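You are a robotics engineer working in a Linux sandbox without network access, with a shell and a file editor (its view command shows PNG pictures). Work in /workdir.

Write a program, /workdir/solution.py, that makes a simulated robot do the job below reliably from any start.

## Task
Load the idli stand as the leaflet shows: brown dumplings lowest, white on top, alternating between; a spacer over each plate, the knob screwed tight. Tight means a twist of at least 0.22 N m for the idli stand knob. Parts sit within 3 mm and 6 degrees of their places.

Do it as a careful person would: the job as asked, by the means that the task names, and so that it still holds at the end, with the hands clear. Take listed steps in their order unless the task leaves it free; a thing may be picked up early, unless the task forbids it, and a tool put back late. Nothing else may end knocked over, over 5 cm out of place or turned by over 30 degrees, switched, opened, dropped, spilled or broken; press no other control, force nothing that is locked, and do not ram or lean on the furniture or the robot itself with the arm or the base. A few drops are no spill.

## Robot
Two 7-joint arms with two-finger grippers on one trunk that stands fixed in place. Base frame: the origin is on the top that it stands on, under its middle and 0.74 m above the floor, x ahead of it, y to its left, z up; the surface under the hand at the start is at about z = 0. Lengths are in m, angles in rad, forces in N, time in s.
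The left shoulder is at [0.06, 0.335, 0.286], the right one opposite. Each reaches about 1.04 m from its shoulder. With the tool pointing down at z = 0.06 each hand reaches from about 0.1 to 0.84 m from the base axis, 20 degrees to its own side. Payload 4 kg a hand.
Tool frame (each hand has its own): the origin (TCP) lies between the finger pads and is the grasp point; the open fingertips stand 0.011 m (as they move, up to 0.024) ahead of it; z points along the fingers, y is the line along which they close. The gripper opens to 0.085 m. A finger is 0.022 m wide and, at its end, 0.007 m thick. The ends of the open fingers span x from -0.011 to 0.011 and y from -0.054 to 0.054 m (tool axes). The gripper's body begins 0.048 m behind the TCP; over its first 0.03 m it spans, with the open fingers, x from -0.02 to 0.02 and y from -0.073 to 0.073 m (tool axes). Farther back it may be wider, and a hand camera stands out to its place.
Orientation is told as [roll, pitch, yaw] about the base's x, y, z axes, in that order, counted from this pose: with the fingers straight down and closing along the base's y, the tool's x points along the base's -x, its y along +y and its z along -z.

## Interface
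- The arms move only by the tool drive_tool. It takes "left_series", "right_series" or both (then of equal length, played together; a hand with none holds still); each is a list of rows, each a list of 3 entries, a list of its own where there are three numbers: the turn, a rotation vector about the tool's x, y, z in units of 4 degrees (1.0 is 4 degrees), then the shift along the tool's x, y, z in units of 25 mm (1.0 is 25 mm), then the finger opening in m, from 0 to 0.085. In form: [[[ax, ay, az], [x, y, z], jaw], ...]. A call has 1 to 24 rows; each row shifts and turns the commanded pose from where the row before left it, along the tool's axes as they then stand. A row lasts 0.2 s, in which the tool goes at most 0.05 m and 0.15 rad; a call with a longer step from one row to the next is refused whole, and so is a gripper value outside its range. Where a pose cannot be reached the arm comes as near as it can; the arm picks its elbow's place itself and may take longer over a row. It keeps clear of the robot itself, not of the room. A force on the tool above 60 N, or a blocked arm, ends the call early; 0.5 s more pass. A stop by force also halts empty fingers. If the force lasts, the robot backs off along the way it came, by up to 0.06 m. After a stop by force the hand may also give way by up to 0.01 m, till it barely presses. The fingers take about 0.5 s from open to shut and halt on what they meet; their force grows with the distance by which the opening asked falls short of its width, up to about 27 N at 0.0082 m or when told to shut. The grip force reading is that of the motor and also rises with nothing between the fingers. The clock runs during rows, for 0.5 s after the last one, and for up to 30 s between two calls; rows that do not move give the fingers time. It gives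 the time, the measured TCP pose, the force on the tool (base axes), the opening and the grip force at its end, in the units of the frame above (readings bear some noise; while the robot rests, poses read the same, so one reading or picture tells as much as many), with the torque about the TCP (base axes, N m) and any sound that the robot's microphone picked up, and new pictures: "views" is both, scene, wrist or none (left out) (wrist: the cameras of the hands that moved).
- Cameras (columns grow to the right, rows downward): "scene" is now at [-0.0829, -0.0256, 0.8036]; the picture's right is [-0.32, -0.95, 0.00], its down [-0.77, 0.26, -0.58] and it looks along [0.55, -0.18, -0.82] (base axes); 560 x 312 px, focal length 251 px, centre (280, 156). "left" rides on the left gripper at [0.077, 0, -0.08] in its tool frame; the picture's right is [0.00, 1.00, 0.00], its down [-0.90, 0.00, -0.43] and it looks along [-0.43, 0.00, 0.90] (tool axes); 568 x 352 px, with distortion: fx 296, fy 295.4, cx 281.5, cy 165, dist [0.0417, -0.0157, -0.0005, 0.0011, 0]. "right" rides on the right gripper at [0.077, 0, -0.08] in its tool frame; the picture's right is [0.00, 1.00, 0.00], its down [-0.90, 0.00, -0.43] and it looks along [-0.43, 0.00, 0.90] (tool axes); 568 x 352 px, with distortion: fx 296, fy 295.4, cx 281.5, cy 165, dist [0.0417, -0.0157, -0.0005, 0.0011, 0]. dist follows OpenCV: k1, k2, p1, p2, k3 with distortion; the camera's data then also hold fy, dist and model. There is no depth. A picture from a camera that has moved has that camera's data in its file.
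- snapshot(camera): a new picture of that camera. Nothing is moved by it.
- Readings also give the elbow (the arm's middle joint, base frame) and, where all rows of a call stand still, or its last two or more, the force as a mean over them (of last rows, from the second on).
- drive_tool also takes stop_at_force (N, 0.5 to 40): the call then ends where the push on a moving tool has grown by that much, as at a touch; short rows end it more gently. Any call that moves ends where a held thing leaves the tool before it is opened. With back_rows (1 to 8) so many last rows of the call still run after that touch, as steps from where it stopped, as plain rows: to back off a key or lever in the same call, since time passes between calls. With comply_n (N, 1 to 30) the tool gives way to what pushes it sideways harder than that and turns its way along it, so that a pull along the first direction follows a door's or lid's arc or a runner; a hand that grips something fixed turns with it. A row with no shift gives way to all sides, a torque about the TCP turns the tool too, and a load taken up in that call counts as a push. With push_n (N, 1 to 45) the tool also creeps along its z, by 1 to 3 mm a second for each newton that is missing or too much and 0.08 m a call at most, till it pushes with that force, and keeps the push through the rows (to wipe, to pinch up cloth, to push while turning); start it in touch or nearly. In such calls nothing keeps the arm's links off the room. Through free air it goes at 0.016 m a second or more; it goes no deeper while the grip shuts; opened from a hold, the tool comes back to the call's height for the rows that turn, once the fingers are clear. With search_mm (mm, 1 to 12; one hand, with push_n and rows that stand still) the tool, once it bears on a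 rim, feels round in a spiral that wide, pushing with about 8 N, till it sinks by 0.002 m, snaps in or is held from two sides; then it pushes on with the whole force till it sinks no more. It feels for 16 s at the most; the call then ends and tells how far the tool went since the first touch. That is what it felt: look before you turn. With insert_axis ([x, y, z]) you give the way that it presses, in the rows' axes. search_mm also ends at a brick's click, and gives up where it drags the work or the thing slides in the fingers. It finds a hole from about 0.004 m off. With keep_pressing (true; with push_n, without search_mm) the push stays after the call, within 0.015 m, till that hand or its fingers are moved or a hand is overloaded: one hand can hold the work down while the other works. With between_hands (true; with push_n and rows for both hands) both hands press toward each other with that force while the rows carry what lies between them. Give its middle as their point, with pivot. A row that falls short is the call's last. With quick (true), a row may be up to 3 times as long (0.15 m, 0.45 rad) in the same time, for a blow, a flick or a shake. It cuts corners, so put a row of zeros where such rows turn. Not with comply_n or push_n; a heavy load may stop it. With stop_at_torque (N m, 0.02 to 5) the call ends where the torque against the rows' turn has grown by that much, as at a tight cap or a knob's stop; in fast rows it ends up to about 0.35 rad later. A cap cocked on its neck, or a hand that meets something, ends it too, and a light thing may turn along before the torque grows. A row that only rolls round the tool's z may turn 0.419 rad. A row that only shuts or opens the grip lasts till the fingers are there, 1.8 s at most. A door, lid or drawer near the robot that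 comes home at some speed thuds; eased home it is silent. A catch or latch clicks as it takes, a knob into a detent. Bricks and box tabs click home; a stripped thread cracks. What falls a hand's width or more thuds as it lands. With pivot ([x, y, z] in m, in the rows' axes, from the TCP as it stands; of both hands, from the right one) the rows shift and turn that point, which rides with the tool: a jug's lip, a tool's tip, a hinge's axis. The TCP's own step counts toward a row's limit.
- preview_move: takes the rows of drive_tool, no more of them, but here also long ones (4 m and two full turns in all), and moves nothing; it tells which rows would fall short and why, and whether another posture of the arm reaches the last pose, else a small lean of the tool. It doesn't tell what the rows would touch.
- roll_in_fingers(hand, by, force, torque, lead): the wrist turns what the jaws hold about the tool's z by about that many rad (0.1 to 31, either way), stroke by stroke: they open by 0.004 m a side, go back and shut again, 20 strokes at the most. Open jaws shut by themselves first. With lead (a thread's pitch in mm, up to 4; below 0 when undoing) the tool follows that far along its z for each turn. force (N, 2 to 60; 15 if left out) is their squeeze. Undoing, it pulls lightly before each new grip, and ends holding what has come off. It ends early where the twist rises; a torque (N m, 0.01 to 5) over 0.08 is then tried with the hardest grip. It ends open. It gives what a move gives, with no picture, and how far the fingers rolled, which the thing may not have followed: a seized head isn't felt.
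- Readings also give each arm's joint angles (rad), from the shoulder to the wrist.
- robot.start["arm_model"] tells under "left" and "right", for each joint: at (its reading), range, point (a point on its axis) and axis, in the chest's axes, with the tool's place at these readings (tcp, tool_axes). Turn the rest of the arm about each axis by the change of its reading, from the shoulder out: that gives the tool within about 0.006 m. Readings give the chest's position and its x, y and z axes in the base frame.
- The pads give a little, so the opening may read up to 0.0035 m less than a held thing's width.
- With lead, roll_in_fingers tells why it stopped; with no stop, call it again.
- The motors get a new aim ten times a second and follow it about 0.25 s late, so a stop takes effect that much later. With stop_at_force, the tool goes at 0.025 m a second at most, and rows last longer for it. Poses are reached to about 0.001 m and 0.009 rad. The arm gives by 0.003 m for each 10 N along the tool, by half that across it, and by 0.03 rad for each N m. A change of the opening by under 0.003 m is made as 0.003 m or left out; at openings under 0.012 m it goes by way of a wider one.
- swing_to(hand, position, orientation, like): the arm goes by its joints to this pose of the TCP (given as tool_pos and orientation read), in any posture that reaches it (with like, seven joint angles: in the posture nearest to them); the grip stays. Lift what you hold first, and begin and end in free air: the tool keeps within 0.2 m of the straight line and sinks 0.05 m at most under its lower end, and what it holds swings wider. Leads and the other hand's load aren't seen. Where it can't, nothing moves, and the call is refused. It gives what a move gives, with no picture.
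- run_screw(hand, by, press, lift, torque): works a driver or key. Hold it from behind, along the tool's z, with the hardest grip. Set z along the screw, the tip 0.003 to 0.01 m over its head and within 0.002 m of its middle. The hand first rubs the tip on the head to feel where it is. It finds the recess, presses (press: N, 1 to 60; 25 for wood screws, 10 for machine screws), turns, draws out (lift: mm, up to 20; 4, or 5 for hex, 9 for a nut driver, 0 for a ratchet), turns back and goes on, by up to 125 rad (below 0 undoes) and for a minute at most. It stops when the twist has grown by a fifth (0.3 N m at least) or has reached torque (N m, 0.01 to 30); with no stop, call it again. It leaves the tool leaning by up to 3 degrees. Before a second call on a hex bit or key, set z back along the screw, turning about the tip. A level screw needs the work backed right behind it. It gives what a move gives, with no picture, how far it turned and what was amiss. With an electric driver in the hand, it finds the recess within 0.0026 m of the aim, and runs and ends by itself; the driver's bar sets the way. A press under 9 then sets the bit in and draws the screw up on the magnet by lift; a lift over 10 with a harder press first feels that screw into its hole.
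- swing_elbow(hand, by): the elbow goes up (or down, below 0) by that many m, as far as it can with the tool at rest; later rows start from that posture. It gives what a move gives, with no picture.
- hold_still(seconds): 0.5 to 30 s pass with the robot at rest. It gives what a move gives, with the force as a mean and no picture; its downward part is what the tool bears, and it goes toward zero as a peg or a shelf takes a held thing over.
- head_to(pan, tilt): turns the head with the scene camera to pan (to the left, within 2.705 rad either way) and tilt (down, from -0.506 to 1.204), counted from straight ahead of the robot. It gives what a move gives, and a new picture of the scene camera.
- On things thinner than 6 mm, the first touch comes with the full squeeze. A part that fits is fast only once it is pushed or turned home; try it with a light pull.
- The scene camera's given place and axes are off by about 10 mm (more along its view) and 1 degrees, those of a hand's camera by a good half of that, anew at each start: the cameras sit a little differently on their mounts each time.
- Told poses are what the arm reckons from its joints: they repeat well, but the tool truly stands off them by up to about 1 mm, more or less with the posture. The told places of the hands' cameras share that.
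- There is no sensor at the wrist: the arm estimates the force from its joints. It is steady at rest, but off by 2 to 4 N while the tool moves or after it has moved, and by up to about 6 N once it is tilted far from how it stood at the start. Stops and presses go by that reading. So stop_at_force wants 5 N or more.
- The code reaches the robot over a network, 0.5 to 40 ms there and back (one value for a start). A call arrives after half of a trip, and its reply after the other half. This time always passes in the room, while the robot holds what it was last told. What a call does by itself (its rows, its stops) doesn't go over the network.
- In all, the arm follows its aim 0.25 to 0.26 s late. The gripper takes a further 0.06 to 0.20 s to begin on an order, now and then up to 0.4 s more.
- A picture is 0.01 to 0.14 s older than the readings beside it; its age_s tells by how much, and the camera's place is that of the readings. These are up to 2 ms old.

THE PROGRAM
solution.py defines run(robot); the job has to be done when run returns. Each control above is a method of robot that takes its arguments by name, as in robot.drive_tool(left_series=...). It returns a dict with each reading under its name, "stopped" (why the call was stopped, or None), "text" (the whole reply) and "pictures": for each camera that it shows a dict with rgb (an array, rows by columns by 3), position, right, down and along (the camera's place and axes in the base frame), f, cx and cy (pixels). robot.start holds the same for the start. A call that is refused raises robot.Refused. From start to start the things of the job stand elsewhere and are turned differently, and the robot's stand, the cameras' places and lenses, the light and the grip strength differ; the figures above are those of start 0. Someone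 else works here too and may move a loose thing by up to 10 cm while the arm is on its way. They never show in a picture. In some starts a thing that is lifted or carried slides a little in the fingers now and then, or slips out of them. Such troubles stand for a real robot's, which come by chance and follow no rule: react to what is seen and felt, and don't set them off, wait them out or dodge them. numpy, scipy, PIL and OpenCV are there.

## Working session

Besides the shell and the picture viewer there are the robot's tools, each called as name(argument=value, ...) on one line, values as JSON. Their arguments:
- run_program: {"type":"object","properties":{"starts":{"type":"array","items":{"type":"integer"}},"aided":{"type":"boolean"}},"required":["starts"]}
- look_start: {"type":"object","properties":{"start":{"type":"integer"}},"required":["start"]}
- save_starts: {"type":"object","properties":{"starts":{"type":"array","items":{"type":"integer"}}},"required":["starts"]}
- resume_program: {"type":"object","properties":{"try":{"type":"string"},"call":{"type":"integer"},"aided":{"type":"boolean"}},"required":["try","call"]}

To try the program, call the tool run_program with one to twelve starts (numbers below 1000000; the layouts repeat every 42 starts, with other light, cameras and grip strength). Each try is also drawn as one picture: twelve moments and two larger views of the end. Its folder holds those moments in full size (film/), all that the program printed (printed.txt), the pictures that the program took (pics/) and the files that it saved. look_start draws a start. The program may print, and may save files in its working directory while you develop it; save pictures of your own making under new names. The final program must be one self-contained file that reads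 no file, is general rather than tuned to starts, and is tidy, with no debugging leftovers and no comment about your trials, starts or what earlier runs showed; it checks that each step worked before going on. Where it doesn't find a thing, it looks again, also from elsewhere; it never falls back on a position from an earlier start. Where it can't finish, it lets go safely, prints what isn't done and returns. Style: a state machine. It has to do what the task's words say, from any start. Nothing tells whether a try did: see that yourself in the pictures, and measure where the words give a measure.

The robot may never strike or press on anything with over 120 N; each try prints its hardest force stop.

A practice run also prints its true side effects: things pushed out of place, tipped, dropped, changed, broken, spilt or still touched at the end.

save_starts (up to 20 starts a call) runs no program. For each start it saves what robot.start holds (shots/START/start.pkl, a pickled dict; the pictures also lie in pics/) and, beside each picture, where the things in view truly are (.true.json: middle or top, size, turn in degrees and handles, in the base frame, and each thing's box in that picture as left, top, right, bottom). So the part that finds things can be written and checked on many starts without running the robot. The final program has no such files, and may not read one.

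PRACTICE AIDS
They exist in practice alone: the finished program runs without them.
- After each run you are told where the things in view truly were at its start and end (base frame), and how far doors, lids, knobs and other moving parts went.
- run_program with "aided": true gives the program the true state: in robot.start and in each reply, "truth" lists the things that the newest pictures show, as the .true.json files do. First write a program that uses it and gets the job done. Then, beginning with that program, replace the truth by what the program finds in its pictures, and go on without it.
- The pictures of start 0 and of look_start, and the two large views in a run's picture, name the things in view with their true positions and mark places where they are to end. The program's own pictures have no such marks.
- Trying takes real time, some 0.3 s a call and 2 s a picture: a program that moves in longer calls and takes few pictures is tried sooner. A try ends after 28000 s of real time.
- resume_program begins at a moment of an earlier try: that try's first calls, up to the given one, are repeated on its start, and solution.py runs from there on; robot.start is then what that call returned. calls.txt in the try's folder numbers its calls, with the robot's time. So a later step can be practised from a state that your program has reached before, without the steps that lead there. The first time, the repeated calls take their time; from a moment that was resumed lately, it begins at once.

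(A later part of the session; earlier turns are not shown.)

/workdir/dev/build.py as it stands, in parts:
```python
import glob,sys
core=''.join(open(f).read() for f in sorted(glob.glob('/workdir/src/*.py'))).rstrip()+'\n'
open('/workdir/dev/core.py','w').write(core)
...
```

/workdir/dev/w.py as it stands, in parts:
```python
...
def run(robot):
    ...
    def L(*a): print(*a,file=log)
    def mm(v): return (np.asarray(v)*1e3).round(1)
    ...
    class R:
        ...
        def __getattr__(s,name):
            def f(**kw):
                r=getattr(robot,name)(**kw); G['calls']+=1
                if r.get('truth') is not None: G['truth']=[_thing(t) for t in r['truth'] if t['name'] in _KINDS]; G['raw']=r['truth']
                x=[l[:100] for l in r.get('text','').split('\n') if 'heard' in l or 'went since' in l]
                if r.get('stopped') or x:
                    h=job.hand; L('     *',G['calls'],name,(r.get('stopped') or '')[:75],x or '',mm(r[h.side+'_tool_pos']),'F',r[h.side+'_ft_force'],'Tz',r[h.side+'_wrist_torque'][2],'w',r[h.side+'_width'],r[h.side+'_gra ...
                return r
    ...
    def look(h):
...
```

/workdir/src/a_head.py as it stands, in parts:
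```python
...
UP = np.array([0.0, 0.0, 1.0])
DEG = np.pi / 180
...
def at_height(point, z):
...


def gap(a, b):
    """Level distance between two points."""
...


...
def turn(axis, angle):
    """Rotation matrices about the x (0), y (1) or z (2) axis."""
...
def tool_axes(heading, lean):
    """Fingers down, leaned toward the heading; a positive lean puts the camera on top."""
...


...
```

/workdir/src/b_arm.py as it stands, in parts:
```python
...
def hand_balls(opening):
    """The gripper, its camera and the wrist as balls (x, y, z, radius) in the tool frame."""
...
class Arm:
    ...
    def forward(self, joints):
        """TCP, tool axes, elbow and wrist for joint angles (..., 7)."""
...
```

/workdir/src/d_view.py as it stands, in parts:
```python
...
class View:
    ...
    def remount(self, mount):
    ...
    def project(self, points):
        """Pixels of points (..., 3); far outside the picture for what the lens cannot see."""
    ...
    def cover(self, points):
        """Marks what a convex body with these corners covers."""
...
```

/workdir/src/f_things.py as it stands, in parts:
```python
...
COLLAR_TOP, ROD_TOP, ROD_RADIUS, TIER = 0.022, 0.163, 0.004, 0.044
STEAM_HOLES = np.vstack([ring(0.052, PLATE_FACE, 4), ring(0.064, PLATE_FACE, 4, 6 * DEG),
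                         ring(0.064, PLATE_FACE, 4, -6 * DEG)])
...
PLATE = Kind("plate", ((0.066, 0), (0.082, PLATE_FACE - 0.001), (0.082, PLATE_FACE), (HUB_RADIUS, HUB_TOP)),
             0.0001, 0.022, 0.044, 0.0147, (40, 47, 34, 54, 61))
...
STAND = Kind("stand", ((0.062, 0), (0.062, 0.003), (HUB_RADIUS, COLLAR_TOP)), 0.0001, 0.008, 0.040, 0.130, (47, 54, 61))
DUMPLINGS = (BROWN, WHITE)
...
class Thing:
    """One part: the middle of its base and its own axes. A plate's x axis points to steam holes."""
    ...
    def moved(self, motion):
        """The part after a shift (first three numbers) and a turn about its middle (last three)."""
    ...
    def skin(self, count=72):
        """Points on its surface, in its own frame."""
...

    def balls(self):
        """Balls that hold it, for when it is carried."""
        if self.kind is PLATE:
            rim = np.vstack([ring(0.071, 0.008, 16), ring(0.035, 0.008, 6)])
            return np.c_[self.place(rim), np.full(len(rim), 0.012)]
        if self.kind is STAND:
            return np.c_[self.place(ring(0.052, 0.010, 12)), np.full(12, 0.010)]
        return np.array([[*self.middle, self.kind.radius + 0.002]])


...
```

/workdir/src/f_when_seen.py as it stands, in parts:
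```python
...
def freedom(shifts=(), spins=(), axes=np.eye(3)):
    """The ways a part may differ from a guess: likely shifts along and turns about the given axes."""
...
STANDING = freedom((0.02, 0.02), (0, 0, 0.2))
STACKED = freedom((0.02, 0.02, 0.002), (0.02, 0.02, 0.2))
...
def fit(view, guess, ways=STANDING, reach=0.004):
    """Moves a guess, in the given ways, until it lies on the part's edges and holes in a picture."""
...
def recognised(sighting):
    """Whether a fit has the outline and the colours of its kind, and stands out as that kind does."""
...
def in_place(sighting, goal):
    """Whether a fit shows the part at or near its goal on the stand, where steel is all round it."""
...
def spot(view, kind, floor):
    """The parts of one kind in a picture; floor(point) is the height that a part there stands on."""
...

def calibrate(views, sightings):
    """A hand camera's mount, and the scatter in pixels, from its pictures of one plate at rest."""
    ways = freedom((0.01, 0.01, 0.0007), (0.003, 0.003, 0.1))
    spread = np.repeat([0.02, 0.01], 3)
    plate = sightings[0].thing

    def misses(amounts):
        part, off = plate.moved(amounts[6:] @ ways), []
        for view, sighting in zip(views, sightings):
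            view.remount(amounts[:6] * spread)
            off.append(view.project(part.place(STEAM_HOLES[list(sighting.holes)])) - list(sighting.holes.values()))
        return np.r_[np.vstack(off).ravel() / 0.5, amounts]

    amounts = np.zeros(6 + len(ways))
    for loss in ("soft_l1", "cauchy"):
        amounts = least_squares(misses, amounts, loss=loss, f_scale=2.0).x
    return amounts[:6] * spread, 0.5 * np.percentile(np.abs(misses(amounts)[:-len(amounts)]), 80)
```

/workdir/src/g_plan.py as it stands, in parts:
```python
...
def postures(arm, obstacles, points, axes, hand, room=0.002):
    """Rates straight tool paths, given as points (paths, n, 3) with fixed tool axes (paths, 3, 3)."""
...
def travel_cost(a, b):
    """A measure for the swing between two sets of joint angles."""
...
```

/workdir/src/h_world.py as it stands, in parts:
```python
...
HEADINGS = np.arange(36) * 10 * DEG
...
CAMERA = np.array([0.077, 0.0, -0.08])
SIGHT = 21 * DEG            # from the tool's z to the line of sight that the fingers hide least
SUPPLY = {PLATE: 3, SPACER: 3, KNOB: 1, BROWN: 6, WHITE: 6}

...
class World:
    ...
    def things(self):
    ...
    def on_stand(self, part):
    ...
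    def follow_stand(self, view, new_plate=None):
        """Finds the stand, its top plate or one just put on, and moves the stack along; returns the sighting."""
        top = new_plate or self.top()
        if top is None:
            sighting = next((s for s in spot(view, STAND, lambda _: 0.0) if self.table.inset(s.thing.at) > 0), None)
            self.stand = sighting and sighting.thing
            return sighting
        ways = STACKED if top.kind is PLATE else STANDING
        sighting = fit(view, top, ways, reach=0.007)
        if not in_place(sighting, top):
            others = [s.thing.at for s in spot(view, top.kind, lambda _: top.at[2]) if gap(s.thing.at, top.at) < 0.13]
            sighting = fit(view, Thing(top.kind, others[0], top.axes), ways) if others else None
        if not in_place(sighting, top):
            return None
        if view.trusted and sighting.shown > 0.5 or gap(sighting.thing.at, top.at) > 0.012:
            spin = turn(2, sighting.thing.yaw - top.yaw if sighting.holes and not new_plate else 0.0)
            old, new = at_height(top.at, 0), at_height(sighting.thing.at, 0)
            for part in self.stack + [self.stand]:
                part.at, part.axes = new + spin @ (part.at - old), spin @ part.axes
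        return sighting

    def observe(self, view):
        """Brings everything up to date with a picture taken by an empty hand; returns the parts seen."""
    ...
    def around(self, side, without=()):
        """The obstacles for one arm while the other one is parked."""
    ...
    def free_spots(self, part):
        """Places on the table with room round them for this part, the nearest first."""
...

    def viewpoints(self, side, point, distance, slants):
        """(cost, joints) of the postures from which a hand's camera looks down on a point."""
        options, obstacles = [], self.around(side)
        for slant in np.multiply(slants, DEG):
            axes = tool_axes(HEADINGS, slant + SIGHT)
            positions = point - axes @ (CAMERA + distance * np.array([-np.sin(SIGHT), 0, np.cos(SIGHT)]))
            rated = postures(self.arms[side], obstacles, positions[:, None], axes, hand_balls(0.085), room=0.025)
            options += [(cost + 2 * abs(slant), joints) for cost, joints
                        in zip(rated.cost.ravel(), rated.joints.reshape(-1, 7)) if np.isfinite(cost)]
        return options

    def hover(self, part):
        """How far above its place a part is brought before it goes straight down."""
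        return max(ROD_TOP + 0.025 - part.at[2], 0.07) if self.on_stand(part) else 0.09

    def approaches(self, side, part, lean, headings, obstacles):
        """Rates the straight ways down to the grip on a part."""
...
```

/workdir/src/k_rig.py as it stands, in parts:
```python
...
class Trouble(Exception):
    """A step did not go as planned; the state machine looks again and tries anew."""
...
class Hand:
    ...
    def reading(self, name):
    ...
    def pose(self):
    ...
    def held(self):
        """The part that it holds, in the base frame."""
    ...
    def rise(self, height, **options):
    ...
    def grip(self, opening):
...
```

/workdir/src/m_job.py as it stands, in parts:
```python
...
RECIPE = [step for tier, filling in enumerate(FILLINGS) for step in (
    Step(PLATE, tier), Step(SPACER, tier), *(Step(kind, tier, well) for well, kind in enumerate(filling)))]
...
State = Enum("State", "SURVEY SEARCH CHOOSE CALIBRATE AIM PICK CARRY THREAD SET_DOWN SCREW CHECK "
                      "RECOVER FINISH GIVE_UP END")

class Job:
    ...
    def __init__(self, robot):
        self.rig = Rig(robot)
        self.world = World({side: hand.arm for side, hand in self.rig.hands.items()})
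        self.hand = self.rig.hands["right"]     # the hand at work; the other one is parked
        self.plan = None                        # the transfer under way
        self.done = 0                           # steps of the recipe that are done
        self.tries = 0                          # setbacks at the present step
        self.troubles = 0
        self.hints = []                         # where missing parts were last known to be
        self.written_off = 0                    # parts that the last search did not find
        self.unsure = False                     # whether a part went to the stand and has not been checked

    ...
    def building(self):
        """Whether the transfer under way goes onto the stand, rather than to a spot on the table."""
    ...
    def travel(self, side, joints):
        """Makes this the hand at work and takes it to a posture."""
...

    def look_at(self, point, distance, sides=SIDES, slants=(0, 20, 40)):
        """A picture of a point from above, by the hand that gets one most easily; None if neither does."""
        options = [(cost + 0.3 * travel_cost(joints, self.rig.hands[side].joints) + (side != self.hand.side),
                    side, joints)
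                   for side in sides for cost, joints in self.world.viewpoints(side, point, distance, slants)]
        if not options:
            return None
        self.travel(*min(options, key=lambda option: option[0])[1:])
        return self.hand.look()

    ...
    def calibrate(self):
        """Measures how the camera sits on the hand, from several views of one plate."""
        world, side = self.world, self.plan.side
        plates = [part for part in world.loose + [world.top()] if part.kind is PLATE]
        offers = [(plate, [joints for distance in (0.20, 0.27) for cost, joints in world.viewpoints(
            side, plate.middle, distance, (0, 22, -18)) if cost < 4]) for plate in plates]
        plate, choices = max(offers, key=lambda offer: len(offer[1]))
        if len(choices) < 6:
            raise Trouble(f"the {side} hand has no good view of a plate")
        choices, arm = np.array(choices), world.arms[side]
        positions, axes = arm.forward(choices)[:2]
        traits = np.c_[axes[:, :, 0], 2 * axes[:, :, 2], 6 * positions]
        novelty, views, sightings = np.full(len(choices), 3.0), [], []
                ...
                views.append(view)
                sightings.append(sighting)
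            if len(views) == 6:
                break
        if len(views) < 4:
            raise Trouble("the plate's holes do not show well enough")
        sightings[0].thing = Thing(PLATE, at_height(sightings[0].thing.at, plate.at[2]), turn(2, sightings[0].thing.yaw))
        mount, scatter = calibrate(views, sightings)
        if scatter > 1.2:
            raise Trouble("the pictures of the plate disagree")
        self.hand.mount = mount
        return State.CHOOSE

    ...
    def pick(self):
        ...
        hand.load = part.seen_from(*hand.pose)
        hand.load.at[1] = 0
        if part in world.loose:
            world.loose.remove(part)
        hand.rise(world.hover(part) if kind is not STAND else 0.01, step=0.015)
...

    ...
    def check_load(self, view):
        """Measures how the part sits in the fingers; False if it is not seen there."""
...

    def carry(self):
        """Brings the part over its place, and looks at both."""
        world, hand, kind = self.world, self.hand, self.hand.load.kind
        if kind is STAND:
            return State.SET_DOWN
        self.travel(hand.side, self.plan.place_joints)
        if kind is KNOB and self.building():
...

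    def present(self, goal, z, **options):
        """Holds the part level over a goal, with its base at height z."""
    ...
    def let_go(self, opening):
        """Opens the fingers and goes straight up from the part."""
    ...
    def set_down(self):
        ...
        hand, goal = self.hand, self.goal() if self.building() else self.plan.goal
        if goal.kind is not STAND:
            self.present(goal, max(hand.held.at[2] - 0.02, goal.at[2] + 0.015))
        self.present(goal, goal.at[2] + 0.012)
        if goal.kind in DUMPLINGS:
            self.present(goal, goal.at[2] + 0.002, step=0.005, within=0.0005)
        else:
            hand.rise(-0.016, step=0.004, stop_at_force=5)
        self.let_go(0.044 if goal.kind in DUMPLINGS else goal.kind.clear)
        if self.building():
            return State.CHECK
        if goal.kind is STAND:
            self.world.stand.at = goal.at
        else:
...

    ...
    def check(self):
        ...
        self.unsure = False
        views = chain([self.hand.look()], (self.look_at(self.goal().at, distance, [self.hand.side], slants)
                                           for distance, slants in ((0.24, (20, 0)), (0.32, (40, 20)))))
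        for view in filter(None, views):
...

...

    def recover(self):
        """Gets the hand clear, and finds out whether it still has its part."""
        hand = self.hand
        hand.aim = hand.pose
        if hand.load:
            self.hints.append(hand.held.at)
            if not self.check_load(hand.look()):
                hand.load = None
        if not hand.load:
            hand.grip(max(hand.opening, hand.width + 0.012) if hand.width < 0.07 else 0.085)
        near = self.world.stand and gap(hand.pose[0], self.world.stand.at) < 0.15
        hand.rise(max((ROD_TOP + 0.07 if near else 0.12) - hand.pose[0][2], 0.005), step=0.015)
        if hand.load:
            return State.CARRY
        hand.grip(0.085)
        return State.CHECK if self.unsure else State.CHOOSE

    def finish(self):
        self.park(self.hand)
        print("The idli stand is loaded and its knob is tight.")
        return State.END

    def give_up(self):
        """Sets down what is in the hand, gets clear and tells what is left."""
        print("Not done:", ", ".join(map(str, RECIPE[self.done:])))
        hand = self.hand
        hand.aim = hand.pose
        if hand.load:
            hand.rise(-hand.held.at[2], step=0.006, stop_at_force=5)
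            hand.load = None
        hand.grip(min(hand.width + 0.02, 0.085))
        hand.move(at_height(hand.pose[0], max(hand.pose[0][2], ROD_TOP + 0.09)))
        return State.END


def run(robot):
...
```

```bash
cd /workdir; cat > dev/ed.py <<'EOF'
def sub(path, old, new):
    path='/workdir/src/'+path if '/' not in path else path
    s=open(path).read(); assert s.count(old)==1,(path,old,s.count(old)); open(path,'w').write(s.replace(old,new))
def between(path, first, last, new):
    path='/workdir/src/'+path if '/' not in path else path
    s=open(path).read(); assert s.count(first)==1,(first,s.count(first)); a=s.index(first); b=s.index(last,a) if last else len(s)
    open(path,'w').write(s[:a]+new+s[b:])
A,B,D,E,T,F,G,W,K,J='a_head.py b_arm.py d_view.py e_room.py f_things.py f_when_seen.py g_plan.py h_world.py k_rig.py m_job.py'.split()
EOF
cd dev; python3 - <<'EOF'
from ed import *
between(F,'def calibrate(views, sightings):',None,'''def find_near(view, guess, ways, accept, others=()):
    """Fits a part at its expected place; failing that, where its like shows nearby, away from the others."""
    sighting = fit(view, guess, ways, reach=0.007)
    if accept(sighting):
        return sighting
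    places = [s.thing.at for s in spot(view, guess.kind, lambda _: guess.at[2]) if gap(s.thing.at, guess.at) < 0.15]
    for place in sorted(places, key=lambda place: gap(place, guess.at)):
        sighting = fit(view, Thing(guess.kind, place, guess.axes), ways)
        if accept(sighting) and all(gap(place, other.at) > 0.04 for other in others):
            return sighting
    return None


def calibrate(views, sightings):
    """A hand camera's mount, and the scatter in pixels, from its pictures of one plate at rest.

    The holes of one picture share the arm's error, so their mean counts for less than their pattern.
    """
    ways = freedom((0.01, 0.01, 0.0005), (0, 0, 0.1))
    spread = np.repeat([0.01, 0.005], 3)
    plate = sightings[0].thing

    def pixel_misses(amounts):
        part = plate.moved(amounts[6:] @ ways)
        for view, sighting in zip(views, sightings):
            view.remount(amounts[:6] * spread)
            yield view.project(part.place(STEAM_HOLES[list(sighting.holes)])) - list(sighting.holes.values())

    def misses(amounts):
        return np.concatenate([amounts] + [np.r_[off.mean(0) / 0.6, (off - off.mean(0)).ravel() / 0.2]
                                           for off in pixel_misses(amounts)])

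    amounts = least_squares(misses, np.zeros(6 + len(ways)), loss="soft_l1", f_scale=2.0).x
    return amounts[:6] * spread, np.percentile(np.abs(np.vstack(list(pixel_misses(amounts)))), 80)
''')
between(W,'        ways = STACKED if top.kind is PLATE else STANDING','        if view.trusted and sighting.shown > 0.5','''        sighting = find_near(view, top, STACKED if top.kind is PLATE else STANDING, lambda s: in_place(s, top),
                             [part for part in self.loose if part.kind is PLATE and not self.on_stand(part)])
        if sighting is None:
            return None
''')
between(W,'    def viewpoints(self','    def hover(self','''    def viewpoints(self, side, point, distance, leans, sight=BETWEEN_FINGERS, balls=None):
        """(cost, joints) of the postures from which a hand's camera has a point on a given line of sight."""
        options, obstacles = [], self.around(side)
        for lean in np.multiply(leans, DEG):
            axes = tool_axes(HEADINGS, lean)
            positions = point - axes @ (CAMERA + distance * sight)
            rated = postures(self.arms[side], obstacles, positions[:, None], axes,
                             hand_balls(0.085) if balls is None else balls, room=0.025)
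            slant = np.arccos(np.clip(-UP @ axes[0] @ sight, -1, 1))
            options += [(cost + 2 * slant, joints) for cost, joints
                        in zip(rated.cost.ravel(), rated.joints.reshape(-1, 7)) if np.isfinite(cost)]
        return options

''')
sub(W,'''SIGHT = 21 * DEG            # from the tool's z to the line of sight that the fingers hide least
''','''BETWEEN_FINGERS = turn(1, -21 * DEG) @ UP       # lines of sight in the tool frame
PAST_PLATE = [turn(1, -9 * DEG) @ turn(0, side * 30 * DEG) @ UP for side in (-1, 1)]
''')
sub(J,'slants=(0, 20, 40)):','leans=(20, 40, 60)):')
sub(J,'viewpoints(side, point, distance, slants)]','viewpoints(side, point, distance, leans)]')
sub(J,'''[self.hand.side], slants)
                                           for distance, slants in ((0.24, (20, 0)), (0.32, (40, 20)))))''','''[self.hand.side], leans)
                                           for distance, leans in ((0.26, (20, 40)), (0.40, (20, 40, 60)))))''')
between(J,'        offers = [(plate, [joints for distance in','        if scatter > 1.2','''        offers = [(plate, [joints for distance in (0.19, 0.26, 0.37) for cost, joints in world.viewpoints(
            side, plate.middle, distance, (20, 42, 3)) if cost < 4]) for plate in plates]
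        plate, choices = max(offers, key=lambda offer: len(offer[1]))
        if len(choices) < 6:
            raise Trouble(f"the {side} hand has no good view of a plate")
        choices, arm = np.array(choices), world.arms[side]
        positions, axes = arm.forward(choices)[:2]
        traits = np.c_[axes[:, :, 0], 2 * axes[:, :, 2], 6 * positions]
        novelty, views, sightings = np.full(len(choices), 3.0), [], []
        for _ in range(10):
            best = np.argmax(novelty - 0.12 * travel_cost(choices, self.rig.hands[side].joints))
            novelty = np.minimum(novelty, np.linalg.norm(traits - traits[best], axis=1))
            self.travel(side, choices[best])
            view = self.hand.look()
            guess = Thing(PLATE, plate.at, sightings[0].thing.axes) if sightings else plate
            sighting = find_near(view, guess, STACKED, lambda s: recognised(s) and len(s.holes) >= 6)
            if sighting is None or gap(sighting.thing.at, plate.at) > 0.025:
                self.observe(view)
                if plate not in world.things():
                    raise Trouble("the plate to measure the camera by is not where it was")
            else:
                views.append(view)
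                sightings.append(sighting)
            if len(views) == 7:
                break
        if len(views) < 4:
            raise Trouble("the plate's holes do not show well enough")
        sightings[0].thing = Thing(PLATE, at_height(sightings[0].thing.at, plate.at[2]), turn(2, sightings[0].thing.yaw))
        mount, scatter = calibrate(views, sightings)
''')
sub(J,'if scatter > 1.2:','if scatter > 1.6:')
sub(J,'''    def carry(self):
        """Brings the part over its place, and looks at both."""
        world, hand, kind = self.world, self.hand, self.hand.load.kind
        if kind is STAND:
            return State.SET_DOWN
''','''    def peek(self):
        """Looks past the rim of the held plate, whether the stand is still where it was."""
        world, hand, top = self.world, self.hand, self.world.top()
        leans = self.plan.lean / DEG - np.array([15, 30])
        options = [(cost + 0.3 * travel_cost(joints, hand.joints) + 0.6 * travel_cost(joints, self.plan.place_joints),
                    joints) for sight in PAST_PLATE for distance in (0.33, 0.40)
                   for cost, joints in world.viewpoints(hand.side, top.middle, distance, leans, sight, hand.balls())]
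        for _ in range(2):
            if not options:
                return
            self.travel(hand.side, min(options, key=lambda option: option[0])[1])
            view = hand.look()
            view.cover(hand.held.place(1.04 * hand.held.skin(24)))
            sighting = find_near(view, top, STANDING, recognised, [p for p in world.loose if p.kind is PLATE])
            if sighting and gap(sighting.thing.at, top.at) < 0.009:
                return
            options = [option for option in options if travel_cost(option[1], hand.joints) > 0.5]
        self.fumbles += 1
        raise Trouble("the stand is not where it was")

    def carry(self):
        """Brings the part over its place, and looks at both."""
        world, hand, kind = self.world, self.hand, self.hand.load.kind
        if kind is STAND:
            return State.SET_DOWN
        if kind is PLATE and self.building():
            self.peek()
''')
sub(J,'''        hand.load.at[1] = 0
''','''        hand.load.at[1] = 0
        self.fumbles = 0
''')
sub(J,'''        self.troubles = 0
''','''        self.fumbles = 0                        # setbacks with the part that is in the hand
        self.troubles = 0
''')
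between(J,'        if goal.kind is not STAND:\n            self.present(goal, max','        self.let_go(0.044','''        if goal.kind in DUMPLINGS:
            self.present(goal, goal.at[2] + 0.015)
            self.present(goal, goal.at[2] + 0.002, step=0.005, within=0.0005)
        else:
            above = 0.01 if goal.kind is STAND else 0.03
            self.present(goal, goal.at[2] + above)
            hand.rise(-above - 0.008, step=0.004, stop_at_force=5)
''')
between(J,'    def recover(self):','    def finish(self):','''    def recover(self):
        """Gets the hand clear, and finds out whether it still has its part."""
        hand = self.hand
        hand.aim = hand.pose
        self.fumbles += 1
        if hand.load:
            self.hints.append(hand.held.at)
            if not self.check_load(hand.look()):
                self.fumbles += 1
                if not hand.feels_load():
                    hand.load = None
        if not hand.load:
            hand.grip(max(hand.opening, hand.width + 0.012) if hand.width < 0.07 else 0.085)
        near = self.world.stand and gap(hand.pose[0], self.world.stand.at) < 0.15
        hand.rise(max((ROD_TOP + 0.07 if near else 0.12) - hand.pose[0][2], 0.005), step=0.015)
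        if hand.load:
            return State.CARRY if self.fumbles < 2 else State.PUT_BACK
        hand.grip(0.085)
        return State.CHECK if self.unsure else State.CHOOSE

    def put_back(self):
        """Takes a part that cannot go on to its goal to a free place, where it can be taken anew."""
        world, hand, part = self.world, self.hand, self.plan.part
        home = [part.at] if part.kind in DUMPLINGS and not world.on_stand(part) else []
        for point in chain(home, world.free_spots(part)[::2][:30]):
            goal = Thing(part.kind, point)
            rated = world.approaches(hand.side, goal, self.plan.lean, HEADINGS, world.around(hand.side))
            costs = np.nan_to_num(rated.cost + 0.3 * travel_cost(rated.joints, hand.joints), nan=np.inf).ravel()
            if costs.min() < 5:
                self.plan.goal, self.unsure = goal, False
                self.travel(hand.side, rated.joints.reshape(-1, 7)[costs.argmin()])
                return State.SET_DOWN
        raise Trouble(f"there is no place to put the {part.kind.name} down")

''')
sub(J,'"RECOVER FINISH GIVE_UP END"','"RECOVER PUT_BACK FINISH GIVE_UP END"')
sub(K,'''    def balls(self):
''','''    def feels_load(self):
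        """Whether the fingers press on something."""
        return self.width > 0.005 and self.reading("grasp_force") > (0.8 if self.load.kind in DUMPLINGS else 10)

    def balls(self):
''')
sub('./w.py',"""                if r.get('stopped') or x:""","""                if name=='swing_to' and np.linalg.norm(np.array(r[kw['hand']+'_tool_pos'])-kw['position'])>0.004: L('     swing off',G['calls'],mm(np.array(r[kw['hand']+'_tool_pos'])-kw['position']),np.round(kw['like'],2).tolist(),r[kw['hand']+'_joint angles'],r['text'][:150])
                if r.get('stopped') or x:""")
sub(J,'''print("Not done:", ", ".join(map(str, RECIPE[self.done:])))''','''print(f"Not done: {RECIPE[self.done]} and the {len(RECIPE) - self.done - 1} steps after it.")''')
EOF
cd ..; sed -n 1,96p src/g_plan.py; python3 dev/build.py w.py
```

```text
# ---------------------------------------------------------------- obstacles and planning

class Obstacles:
    """The table's top, upright cylinders, convex solids and balls."""

    def __init__(self):
        self.posts, self.solids, self.balls = [], [], []

    def add_solid(self, patch, faces, margin):
        """A convex solid from (outward normal, point on the face) pairs in a patch's frame."""
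        normals = np.array([np.divide(n, np.linalg.norm(n)) for n, _ in faces]) @ turn(2, patch.heading).T
        points = patch.world([point for _, point in faces])
        self.solids.append((normals, (normals * points).sum(1) + margin))

    def add_box(self, patch, top, margin, lean=0.0):
        """A box on a patch; its face on the -y side leans back by `lean` over its height."""
        x, y = patch.size / 2
        self.add_solid(patch, [((1, 0, 0), (x, 0, 0)), ((-1, 0, 0), (-x, 0, 0)), ((0, 1, 0), (0, y, 0)),
                               ((0, -top, lean), (0, -y, 0)), ((0, 0, 1), (0, 0, top))], margin)

    def clearance(self, balls, posts=()):
        """The least distance of any of the balls (..., n, 4) from the obstacles and further posts."""
        balls = np.asarray(balls, np.float32)
        x, y, z = balls[..., 0], balls[..., 1], balls[..., 2]
        least = z.copy()
        for px, py, radius, top in np.array(self.posts + list(posts), np.float32).reshape(-1, 4):
            aside, above = np.hypot(x - px, y - py) - radius, z - top
            outside = np.hypot(np.maximum(aside, 0), np.maximum(above, 0))
            least = np.minimum(least, outside + np.minimum(np.maximum(aside, above), 0))
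        for normals, offsets in self.solids:
            least = np.minimum(least, np.max([balls[..., :3] @ n - d for n, d in zip(normals, offsets)], 0))
        for bx, by, bz, radius in np.array(self.balls, np.float32).reshape(-1, 4):
            least = np.minimum(least, np.sqrt((x - bx) ** 2 + (y - by) ** 2 + (z - bz) ** 2) - radius)
        return np.nan_to_num((least - balls[..., 3]).min(-1), nan=-1.0)


def own_column(arm):
    """The arm's fixed lower part, which its hand has to keep off."""
    return [(*arm.shoulder[:2], 0.060, 0.20), (*arm.shoulder[:2], 0.066, arm.shoulder[2] + 0.06)]


def arm_clearance(arm, obstacles, joints, hand):
    position, axes, elbow, wrist = arm.forward(joints)
    return np.minimum(obstacles.clearance(arm.link_balls(elbow, wrist)),
                      obstacles.clearance(carried(hand, position, axes), own_column(arm)))


@dataclass
class Postures:
    """For each of some tool paths and each wrist branch, the best way for an arm to follow it."""
    cost: np.ndarray        # (paths, 2); inf where there is none
    joints: np.ndarray      # (paths, 2, 7) at the last point of the path


def postures(arm, obstacles, points, axes, hand, room=0.002):
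    """Rates straight tool paths, given as points (paths, n, 3) with fixed tool axes (paths, 3, 3)."""
    twists, flips = np.array([0, 0.35, -0.35, 0.7, -0.7, 1.1, -1.1]), np.array([1, -1])
    joints = arm.inverse(points[:, None, None], axes[:, None, None, None],
                         twists[:, None], flips[:, None, None])
    slack = arm.slack(joints).min(-1)
    with np.errstate(invalid="ignore"):
        jump = np.abs(np.diff(joints, axis=-2)).max((-1, -2), initial=0)
        fine = (slack > 0.1) & (jump < 0.8)
    cost = np.full(fine.shape, np.inf)
    paths = np.flatnonzero(fine.any((1, 2)))
    if len(paths):
        spare = np.full(len(points), -1.0)
        spare[paths] = obstacles.clearance(carried(hand, points[paths], axes[paths, None]),
                                           own_column(arm)).min(-1)
        fine &= (spare > room)[:, None, None]
        path, _, twist = np.nonzero(fine)
        good = joints[fine]
        links = obstacles.clearance(arm.link_balls(*arm.forward(good)[2:])).min(-1, initial=1)

        def short(value, enough):
            return np.maximum(0, 1 - value / enough) ** 2

        cost[fine] = np.where(links < 0.005, np.inf, (
            3 * short(slack[fine], 0.5) + 3 * short(good[..., 3].min(-1), 0.8)
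            + 2 * short(np.abs(good[..., 5]).min(-1), 0.45) + 3 * short(spare[path], 0.015)
            + 2 * short(links, 0.06) + 0.4 * twists[twist] ** 2 + 0.5 * jump[fine]))
    best = cost.argmin(-1)[..., None]
    return Postures(np.take_along_axis(cost, best, -1)[..., 0],
                    np.take_along_axis(joints[..., -1, :], best[..., None], -2)[..., 0, :])


def travel_cost(a, b):
    """A measure for the swing between two sets of joint angles."""
    return np.sqrt((((a - b) * [1.5, 1.5, 1.2, 1.0, 0.7, 0.7, 0.4]) ** 2).sum(-1))


def joint_line(a, b, step=0.035):
    return np.linspace(a, b, 2 + int(travel_cost(a, b) / step))
```

run_program(starts=[4], aided=true)

```text
start 4: the program ran to its end; ended at 1533 s after 803 calls; force stops 0; side effects: none; picture: runs/028_start4/film.png
truly, at the start (base frame, m): idli stand foot middle [0.51, 0.181, 0.081], turned -88.0 degrees; idli plate middle [0.787, 0.114, 0.013], turned -48.0 degrees; brass spacer middle [0.505, -0.085, 0.009], turned -104.0 degrees; ragi dumpling middle [0.37, -0.027, 0.021], turned -169.0 degrees; ragi dumpling middle [0.316, -0.107, 0.021], turned -132.0 degrees; ragi dumpling middle [0.262, -0.186, 0.021], turned -95.0 degrees; ragi dumpling middle [0.17, -0.065, 0.021], turned -58.0 degrees; idli plate middle [0.66, -0.135, 0.013], turned -153.0 degrees; brass spacer middle [0.319, 0.109, 0.009], turned -108.0 degrees; ragi dumpling middle [0.396, -0.16, 0.021], turned -21.0 degrees; rice dumpling middle [0.303, -0.04, 0.021], turned 16.0 degrees; ragi dumpling middle [0.25, -0.119, 0.021], turned 53.0 degrees; rice dumpling middle [0.196, -0.199, 0.021], turned 90.0 degrees; idli plate middle [0.902, -0.175, 0.013], turned -4.0 degrees; brass spacer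 middle [0.418, 0.073, 0.009], turned 87.0 degrees; rice dumpling middle [0.383, -0.094, 0.021], turned 127.0 degrees
truly, at the end (base frame, m): idli plate middle [0.51, 0.181, 0.035], turned 12.0 degrees; ragi dumpling middle [0.462, 0.177, 0.087], turned 146.0 degrees; ragi dumpling middle [0.508, 0.228, 0.084], turned -13.0 degrees; idli plate middle [0.51, 0.18, 0.079], turned -132.0 degrees; rice dumpling middle [0.303, -0.04, 0.021], turned 16.0 degrees; rice dumpling middle [0.196, -0.199, 0.021], turned 90.0 degrees; idli plate middle [0.902, -0.175, 0.013], turned -4.0 degrees; rice dumpling middle [0.383, -0.094, 0.021], turned 127.0 degrees; rice dumpling middle [0.329, -0.173, 0.021], turned 164.0 degrees; rice dumpling middle [0.237, -0.053, 0.021], turned -159.0 degrees; rice dumpling middle [0.183, -0.132, 0.021], turned -122.0 degrees; leaflet middle [0.399, -0.374, 0.133], turned 180.0 degrees; dumpling tray middle [0.283, -0.113, 0.005], turned -169.0 degrees
CARRY: the stand is not where it was
PICK: the brown dumpling slipped
PICK: the brown dumpling slipped
PICK: the brown dumpling slipped
PICK: the plate slipped
CARRY: the left arm's swing was stopped (stopped (left hand): the held thing left the tool; the commanded pose is now the measured one)
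SET_DOWN: the brown dumpling slipped
CARRY: the brown dumpling does not sit in the fingers as it did
SET_DOWN: the brown dumpling slipped
CARRY: the brown dumpling does not sit in the fingers as it did
SET_DOWN: the brown dumpling slipped
SET_DOWN: the brown dumpling slipped
SET_DOWN: the brown dumpling slipped
CARRY: the brown dumpling does not sit in the fingers as it did
CHECK: brown dumpling of tier 2 has to be set right
PICK: the brown dumpling slipped
SEARCH: nothing found for brown dumpling of tier 2
SEARCH: nothing found for brown dumpling of tier 2
Not done: brown dumpling of tier 2 and the 10 steps after it.
done 8 troubles 18 real 1009
```

```bash
cd /workdir; grep -v "^recover" runs/028_start4/log.txt | sed 's/drive_tool stopped in //; s/the force on the tool changed by as much as/force/' | cut -c1-190 | head -150
```

```text
survey [0] looks 0-1 t23 r12 table [564.9 -63.3   0. ] 179 leaflet [ 404.9 -385.8    0. ] tray [ 286.6 -110.3    0. ] 10
search [11] looks 2-7 t58 r35 lacking [0, 0, 0, 0, 0]
choose [23] looks 8-7 t58 r35 #0 plate right lean 47 cost 0.8 from [790.6 112.4   0. ] to [514.7 179.4  22. ] -> CALIBRATE
   mount [-0.41, 0.13, -0.12] [-7.4  1.6 -1. ] scatter 0.68 [12, 12, 12, 12, 12, 12, 12]
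calibrate [23] looks 8-14 t110 r58 
choose [40] looks 15-14 t110 r59 #0 plate right lean 47 cost 0.7 from [790.6 112.4   0. ] to [514.7 179.4  22. ] -> AIM
aim [40] looks 15-15 t116 r61 top err [-0.8 -2.   0. ] tilt0/0
   part err [-1.3 -1.6  0. ] yaw-0.2 tilt0/0
   hold 0.0209 20.5
   load 18 True before [ 1.4 -0.8 -0. ] yaw-0.5 tilt0/0 after [-0.3 -0.9 -0.9] yaw-0.6 tilt0/0 w 0.0209 20.4
carry [52] looks 17-18 t136 r74 top err [-0.8 -2.   0. ] tilt0/0
     * 62 row 5 (right hand): force   [516.2 170.9 190.7] F [-1.6, -1.6, -0.6] Tz -0.24 w 0.0209 21.0
     * 63 row 2 (right hand): force   [516.3 170.9 189.9] F [-1.3, -1.7, -2.2] Tz -0.24 w 0.0209 20.7
     * 66 row 21 (right hand): force  [515.9 171.   61.3] F [0.2, -1.3, -0.4] Tz 0.0 w 0.0209 21.3
thread [57] looks 19-18 t154 r84 plate/spacer [516.3 170.6 227.5]
check [69] looks 19-19 t154 r85 goal-truth [-0.3 -1.4 -0. ] yaw-0.4 tilt0/0 top [-0.3 -1.4 -0. ] yaw-0.4 tilt0/0
choose [70] looks 20-19 t154 r86 #1 spacer right lean 40 cost 1.7 from [423.1  71.5   0. ] to [509.7 179.6  48. ] -> PICK
   part err [-0.5 -0.8  0. ] tilt0/0
   hold 0.0216 20.8
   load 21 True before [-0.3  0.1  0.1] tilt0/0 after [-0.8 -0.7 -0.5] tilt0/0 w 0.0216 21.0
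carry [78] looks 21-21 TROUBLE the stand is not where it was
   load 22 True before [-0.8 -0.7 -0.5] tilt0/0 after [-0.8 -0.9 -0.5] tilt0/0 w 0.0216 21.0
   load 23 True before [-0.6 -1.3 -1.2] tilt0/0 after [-0.8 -1.3 -1.1] tilt0/0 w 0.0216 21.8
carry [83] looks 23-23 t173 r99 top err [-0.9 -1.2 -0. ] yaw-0.6 tilt0/0
thread [85] looks 24-23 t186 r105 plate/spacer [512.9 175.5 212.1]
check [93] looks 24-24 t186 r107 goal-truth [-0.4 -1.2  0. ] tilt0/0 top [-0.4 -1.2 -0. ] yaw-0.4 tilt0/0
choose [94] looks 25-24 t186 r108 #2 brown dumpling left lean 10 cost 2.9 from [375.2 -28.2   4. ] to [534.9 218.3  24. ] -> CALIBRATE
   mount [-0.33, 0.48, 0.08] [ 0.5 -3.5 13.1] scatter 0.34 [12, 12, 12, 12, 11, 11, 11]
calibrate [94] looks 25-32 t247 r135 
choose [116] looks 33-32 t247 r136 #2 brown dumpling left lean 10 cost 2.7 from [375.2 -28.2   4. ] to [534.9 218.3  24. ] -> PICK
   part err [ 0.6 -1.  -0.5] tilt0/0
   hold 0.0336 1.5
     * 128 row 4 (left hand): the held thing left the tool; the commanded p  [371.4 -27.2  93.9] F [1.3, -2.6, -0.7] Tz -0.12 w 0.0323 0.1
pick [116] looks 33-33 TROUBLE the brown dumpling slipped
   load 34 False before [-2.3  0.8 52.2] tilt0/0 after [-2.3  0.8 52.2] tilt0/0 w 0.0323 0.1
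choose [132] looks 35-34 t276 r148 #2 brown dumpling left lean 10 cost 2.7 from [370.6 -28.    4. ] to [534.9 218.3  24. ] -> SEARCH
search [132] looks 35-37 t284 r155 lacking [0, 0, 0, 0, 0]
choose [138] looks 38-37 t284 r156 #2 brown dumpling left lean 10 cost 2.5 from [373.4 -30.4   4. ] to [535.7 218.2  24. ] -> PICK
   part err [ 0.9 -1.3 -0.5] tilt0/0
   hold 0.0332 2.0
   load 39 True before [ 0.7 -0.2  0.4] tilt0/0 after [ 0.6 -0.4 -0.2] tilt0/0 w 0.0332 1.5
carry [147] looks 39-39 t302 r165 top err [-0.  -0.4 -0. ] yaw-0.5 tilt0/0
check [157] looks 40-40 t311 r170 goal-truth [ 1.9 -0.6 -0.5] tilt0/0 top [ 0.5 -1.  -0. ] yaw-0.5 tilt0/0
choose [158] looks 41-40 t311 r171 #3 brown dumpling left lean 0 cost 2.4 from [ 316.8 -107.1    4. ] to [472.1 205.4  24. ] -> PICK
   part err [ 0.4 -0.5 -0.5] tilt0/0
   hold 0.0332 2.0
   load 42 True before [ 0.9 -0.  -0.3] tilt0/0 after [ 1.  -0.9 -1.3] tilt0/0 w 0.0328 1.3
carry [170] looks 42-42 t330 r181 top err [ 0.6 -1.3 -0. ] yaw-0.5 tilt0/0
check [177] looks 43-43 t338 r185 goal-truth [ 0.2 -0.6 -0.5] tilt0/0 top [ 0.5 -1.  -0. ] yaw-0.4 tilt0/0
choose [178] looks 44-43 t338 r185 #4 brown dumpling left lean 0 cost 2.4 from [ 316.4 -107.5    4. ] to [472.1 205.4  24. ] -> SEARCH
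search [178] looks 44-44 t343 r188 lacking [0, 0, 0, 0, 0]
choose [180] looks 45-44 t343 r190 #4 brown dumpling left lean 10 cost 2.9 from [ 395.3 -161.2    4. ] to [485.2 141.6  24. ] -> PICK
   part err [ 0.2 -1.6 -0.5] tilt0/0
   hold 0.0332 1.8
   load 46 True before [ 1.4  0.5 -0.1] tilt0/0 after [ 1.2 -0.2  0.3] tilt0/0 w 0.0332 1.5
carry [189] looks 46-46 t362 r200 top err [ 0.2 -0.9 -0. ] yaw-0.5 tilt0/0
check [196] looks 47-47 t369 r205 goal-truth [ 0.9 -0.2 -0.5] tilt0/0 top [ 0.3 -0.9 -0. ] yaw-0.5 tilt0/0
choose [197] looks 48-47 t369 r205 #5 brown dumpling left lean 10 cost 2.9 from [ 396.2 -161.6    4. ] to [485.2 141.6  24. ] -> SEARCH
search [197] looks 48-48 t374 r209 lacking [0, 0, 0, 0, 0]
choose [199] looks 49-48 t374 r210 #5 brown dumpling left lean 0 cost 2.3 from [ 249.1 -120.5    4. ] to [548.7 154.8  24. ] -> PICK
   part err [-0.2 -1.5 -0.5] tilt0/0
   hold 0.0336 1.0
     * 208 row 4 (left hand): the held thing left the tool; the commanded p  [ 250.  -120.5   91.2] F [0.5, -2.5, -0.9] Tz -0.3 w 0.0412 2.7
pick [199] looks 49-49 TROUBLE the brown dumpling slipped
   load 50 False before [ 3.9 -1.9 51.4] tilt0/0 after [ 3.9 -1.9 51.4] tilt0/0 w 0.0412 2.7
put_back [210] looks 51-50 t389 r218 
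choose [218] looks 52-51 t396 r223 #5 brown dumpling left lean 0 cost 2.3 from [ 249.8 -120.5    4. ] to [ 249.3 -122.8    4. ] -> SEARCH
search [218] looks 52-52 t402 r227 lacking [0, 0, 0, 0, 0]
choose [220] looks 53-52 t402 r228 #5 brown dumpling left lean 0 cost 2.3 from [ 249. -123.    4.] to [548.7 154.8  24. ] -> PICK
   part err [-0.1 -0.8 -0.5] tilt0/0
   hold 0.0328 1.8
     * 229 row 6 (left hand): the held thing left the tool; the commanded p  [ 249.4 -122.5  118.5] F [1.2, -1.3, -0.8] Tz -0.03 w 0.0328 1.3
pick [220] looks 53-53 TROUBLE the brown dumpling slipped
   load 54 True before [ 0.5 -0.8  1.6] tilt0/0 after [ 0.  -1.2  0.3] tilt0/0 w 0.0328 1.3
   load 55 True before [ 0.9 -0.8 -0. ] tilt0/0 after [ 0.9 -0.7 -0.8] tilt0/0 w 0.0328 1.8
carry [231] looks 55-55 t419 r238 top err [ 0.8 -0.7 -0. ] yaw-0.5 tilt0/0
check [242] looks 56-56 t430 r245 goal-truth [-0.  -1.1 -0.5] tilt0/0 top [ 0.6 -0.7 -0. ] yaw-0.5 tilt0/0
choose [243] looks 57-56 t430 r245 #6 plate right lean 40 cost 0.5 from [ 664.9 -136.8    0. ] to [510.6 180.3  66. ] -> AIM
aim [243] looks 57-57 t446 r251 top err [-2.  -2.1 -0. ] yaw-0.4 tilt0/0
   part err [-1.9 -1.1  0. ] yaw-0.2 tilt0/0
   hold 0.0211 20.4
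     * 255 row 6 (right hand): the held thing left the tool; the commanded   [ 652.5 -131.6  115.2] F [0.0, -0.6, -1.3] Tz 0.06 w 0.0 11.5
pick [248] looks 58-58 TROUBLE the plate slipped
   load 59 False before [-1.4 -1.9 74.8] yaw-7.0 tilt0/0 after [-1.4 -1.9 74.8] yaw-7.0 tilt0/0 w 0.0 11.5
choose [259] looks 60-59 t460 r259 #6 plate right lean 40 cost 0.5 from [ 658.1 -136.1    0. ] to [510.6 180.3  66. ] -> SEARCH
search [259] looks 60-61 t468 r265 lacking [0, 0, 0, 0, 0]
choose [263] looks 62-61 t468 r266 #6 plate right lean 40 cost 0.4 from [ 656.5 -136.     0. ] to [508.  178.9  66. ] -> AIM
aim [263] looks 62-62 t472 r268 top err [-1.8 -1.7 -0. ] yaw-0.4 tilt0/0
   part err [-2.1 -1.9  0. ] yaw-0.3 tilt0/0
   hold 0.0209 21.5
   load 65 True before [-0.5 -0.3 -0.7] yaw0.4 tilt0/0 after [-1.4 -0.6 -1.1] yaw0.1 tilt0/0 w 0.0209 20.9
carry [272] looks 64-65 t490 r281 top err [-1.8 -1.7 -0. ] yaw-0.4 tilt0/0
     * 280 row 15 (right hand): force  [503.3 181.5 111.6] F [-0.2, 0.2, -0.3] Tz -0.06 w 0.0209 20.9
thread [277] looks 66-65 t503 r289 plate/spacer [503.1 182.2 224.7]
check [285] looks 66-66 t503 r290 goal-truth [-1.7 -1.9  0. ] yaw0.4 tilt0/0 top [-1.7 -1.9  0. ] yaw0.4 tilt0/0
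choose [286] looks 67-66 t503 r292 #7 spacer right lean 40 cost 1.8 from [318.6 108.4   0. ] to [508.3 179.1  92. ] -> PICK
   part err [-1.6 -1.1  0. ] tilt0/0
   hold 0.022 21.0
   load 68 True before [-0.8 -0.4 -1.3] tilt0/0 after [-1.1 -1.4 -1.1] tilt0/0 w 0.022 20.4
carry [296] looks 68-68 t531 r304 top err [-1.7 -1.9  0. ] yaw0.4 tilt0/0
     * 302 row 11 (right hand): force  [511.4 173.4 119.3] F [0.5, -2.1, 0.0] Tz 0.0 w 0.022 20.7
thread [299] looks 69-68 t541 r309 plate/spacer [511.3 173.  215.6]
check [305] looks 69-69 t541 r310 goal-truth [-1.8 -0.4 -0. ] tilt0/0 top [-1.8 -1.4  0. ] yaw0.6 tilt0/0
choose [306] looks 70-69 t541 r311 #8 brown dumpling left lean 0 cost 3.1 from [168.2 -67.5   4. ] to [499.7 224.8  68. ] -> PICK
   part err [-0.1 -1.5 -0.5] tilt0/0
   hold 0.0336 2.0
     swing off 320 [12.4 -2.6  0.8] [0.23, 0.41, 0.0, 1.61, -0.0, 1.12, 1.51] [0.234, 0.412, -0.003, 1.614, 0.01, 1.07, 1.508] t: 569.7
left_tool_pos: [0.5121, 0.2222, 0.2241]
left_orientation: [-0.047, -0.005, 1.391]
left_ft_force: [2.1, -1.6, -0.5]
left_wrist_torque: [0.19, 
     * 320 swing_to stopped (left hand): the held thing left the tool; the commanded pose is no ['heard: thud'] [512.1 222.2 224.1] F [2.1, -1.6, -0.5] Tz 0.02 w 0.0323 0.0
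carry [318] looks 71-70 TROUBLE the left arm's swing was stopped (stopped (left hand): the held thing left the tool; the commanded pose is now the measured one)
   load 71 False before [  5.8   0.4 117.2] tilt3/25 after [  5.8   0.4 117.2] tilt3/25 w 0.0323 0.0
choose [324] looks 72-71 t573 r325 #8 brown dumpling left lean 0 cost 3.1 from [169.9 -66.5   4. ] to [499.7 224.8  68. ] -> SEARCH
search [324] looks 72-97 t708 r409 lacking [0, 0, 0, 1, 0]
choose [385] looks 98-97 t708 r410 #8 brown dumpling left lean 10 cost 2.7 from [ 261.9 -187.7    4. ] to [502.7 224.8  68. ] -> PICK
   part err [ 0.7 -1.4 -0.5] tilt0/0
   hold 0.0328 1.6
   load 99 True before [ 0.7 -0.6  0. ] tilt0/0 after [ 0.3 -0.7 -0.1] tilt0/0 w 0.0328 1.1
carry [395] looks 99-99 t731 r424 top err [ 0.1 -1.1  0. ] yaw-0.4 tilt0/0
     * 399 row 5 (left hand): the held thing left the tool; the commanded p  [501.4 226.  120.8] F [2.8, -3.1, 0.9] Tz -0.09 w 0.0332 1.5
set_down [398] looks 100-99 TROUBLE the brown dumpling slipped
   load 100 True before [-0.2 -0.6 14.3] tilt0/46 after [ 5.  -3.1 14.8] tilt0/46 w 0.0332 1.5
   load 101 False before [  6.7  -4.  -13.7] tilt0/2 after [  6.7  -4.  -13.7] tilt0/2 w 0.0328 1.3
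carry [401] looks 101-101 TROUBLE the brown dumpling does not sit in the fingers as it did
   load 102 False before [  6.7  -4.  -13.7] tilt0/2 after [  6.7  -4.  -13.7] tilt0/2 w 0.0328 1.3
put_back [405] looks 103-102 t741 r434 
choose [415] looks 104-103 t749 r441 #8 brown dumpling left lean 10 cost 2.5 from [ 261.  -181.3    4. ] to [502.4 225.2  68. ] -> PICK
   part err [-0.1 -1.1 -0.5] tilt0/0
   hold 0.0336 2.1
   load 105 True before [ 1.  -0.8  0.3] tilt0/0 after [ 0.8 -1.  -0. ] tilt0/0 w 0.0332 1.9
carry [427] looks 105-105 t768 r455 top err [ 0.3 -0.7  0. ] yaw-0.5 tilt0/0
     * 431 row 5 (left hand): the held thing left the tool; the commanded p  [502.1 224.9 120.9] F [3.2, -1.8, 2.1] Tz -0.16 w 0.0332 2.0
set_down [430] looks 106-105 TROUBLE the brown dumpling slipped
   load 106 True before [ 0.4 -1.7 14. ] tilt0/45 after [ 5.3 -3.5 13.9] tilt0/45 w 0.0332 2.0
   load 107 False before [  5.7  -3.4 -15.4] tilt0/1 after [  5.7  -3.4 -15.4] tilt0/1 w 0.0332 1.0
carry [433] looks 107-107 TROUBLE the brown dumpling does not sit in the fingers as it did
   load 108 False before [  5.7  -3.4 -15.4] tilt0/1 after [  5.7  -3.4 -15.4] tilt0/1 w 0.0332 1.0
put_back [437] looks 109-108 t778 r465 
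choose [445] looks 110-109 t784 r470 #8 brown dumpling left lean 10 cost 2.5 from [ 262.3 -175.2    4. ] to [502.7 224.7  68. ] -> PICK
   part err [ 0.  -1.1 -0.5] tilt0/0
   hold 0.0332 1.5
   load 111 True before [0.3 1.2 0.1] tilt0/0 after [0.5 0.4 0.8] tilt0/0 w 0.0328 1.5
carry [457] looks 111-111 t807 r486 top err [-0.1 -0.8  0. ] yaw0.3 tilt0/0
     * 462 row 1 (left hand): the held thing left the tool; the commanded p  [502.3 224.3 119.7] F [2.2, -2.6, 1.9] Tz 0.05 w 0.0328 0.9
set_down [460] looks 112-111 TROUBLE the brown dumpling slipped
   load 112 False before [  1.7   2.7 -12.3] tilt0/23 after [  1.7   2.7 -12.3] tilt0/23 w 0.0328 0.9
put_back [464] looks 113-112 t816 r495 
choose [473] looks 114-113 t824 r500 #8 brown dumpling left lean 10 cost 2.5 from [ 262.  -175.1    4. ] to [ 267.  -179.5    4. ] -> SEARCH
```

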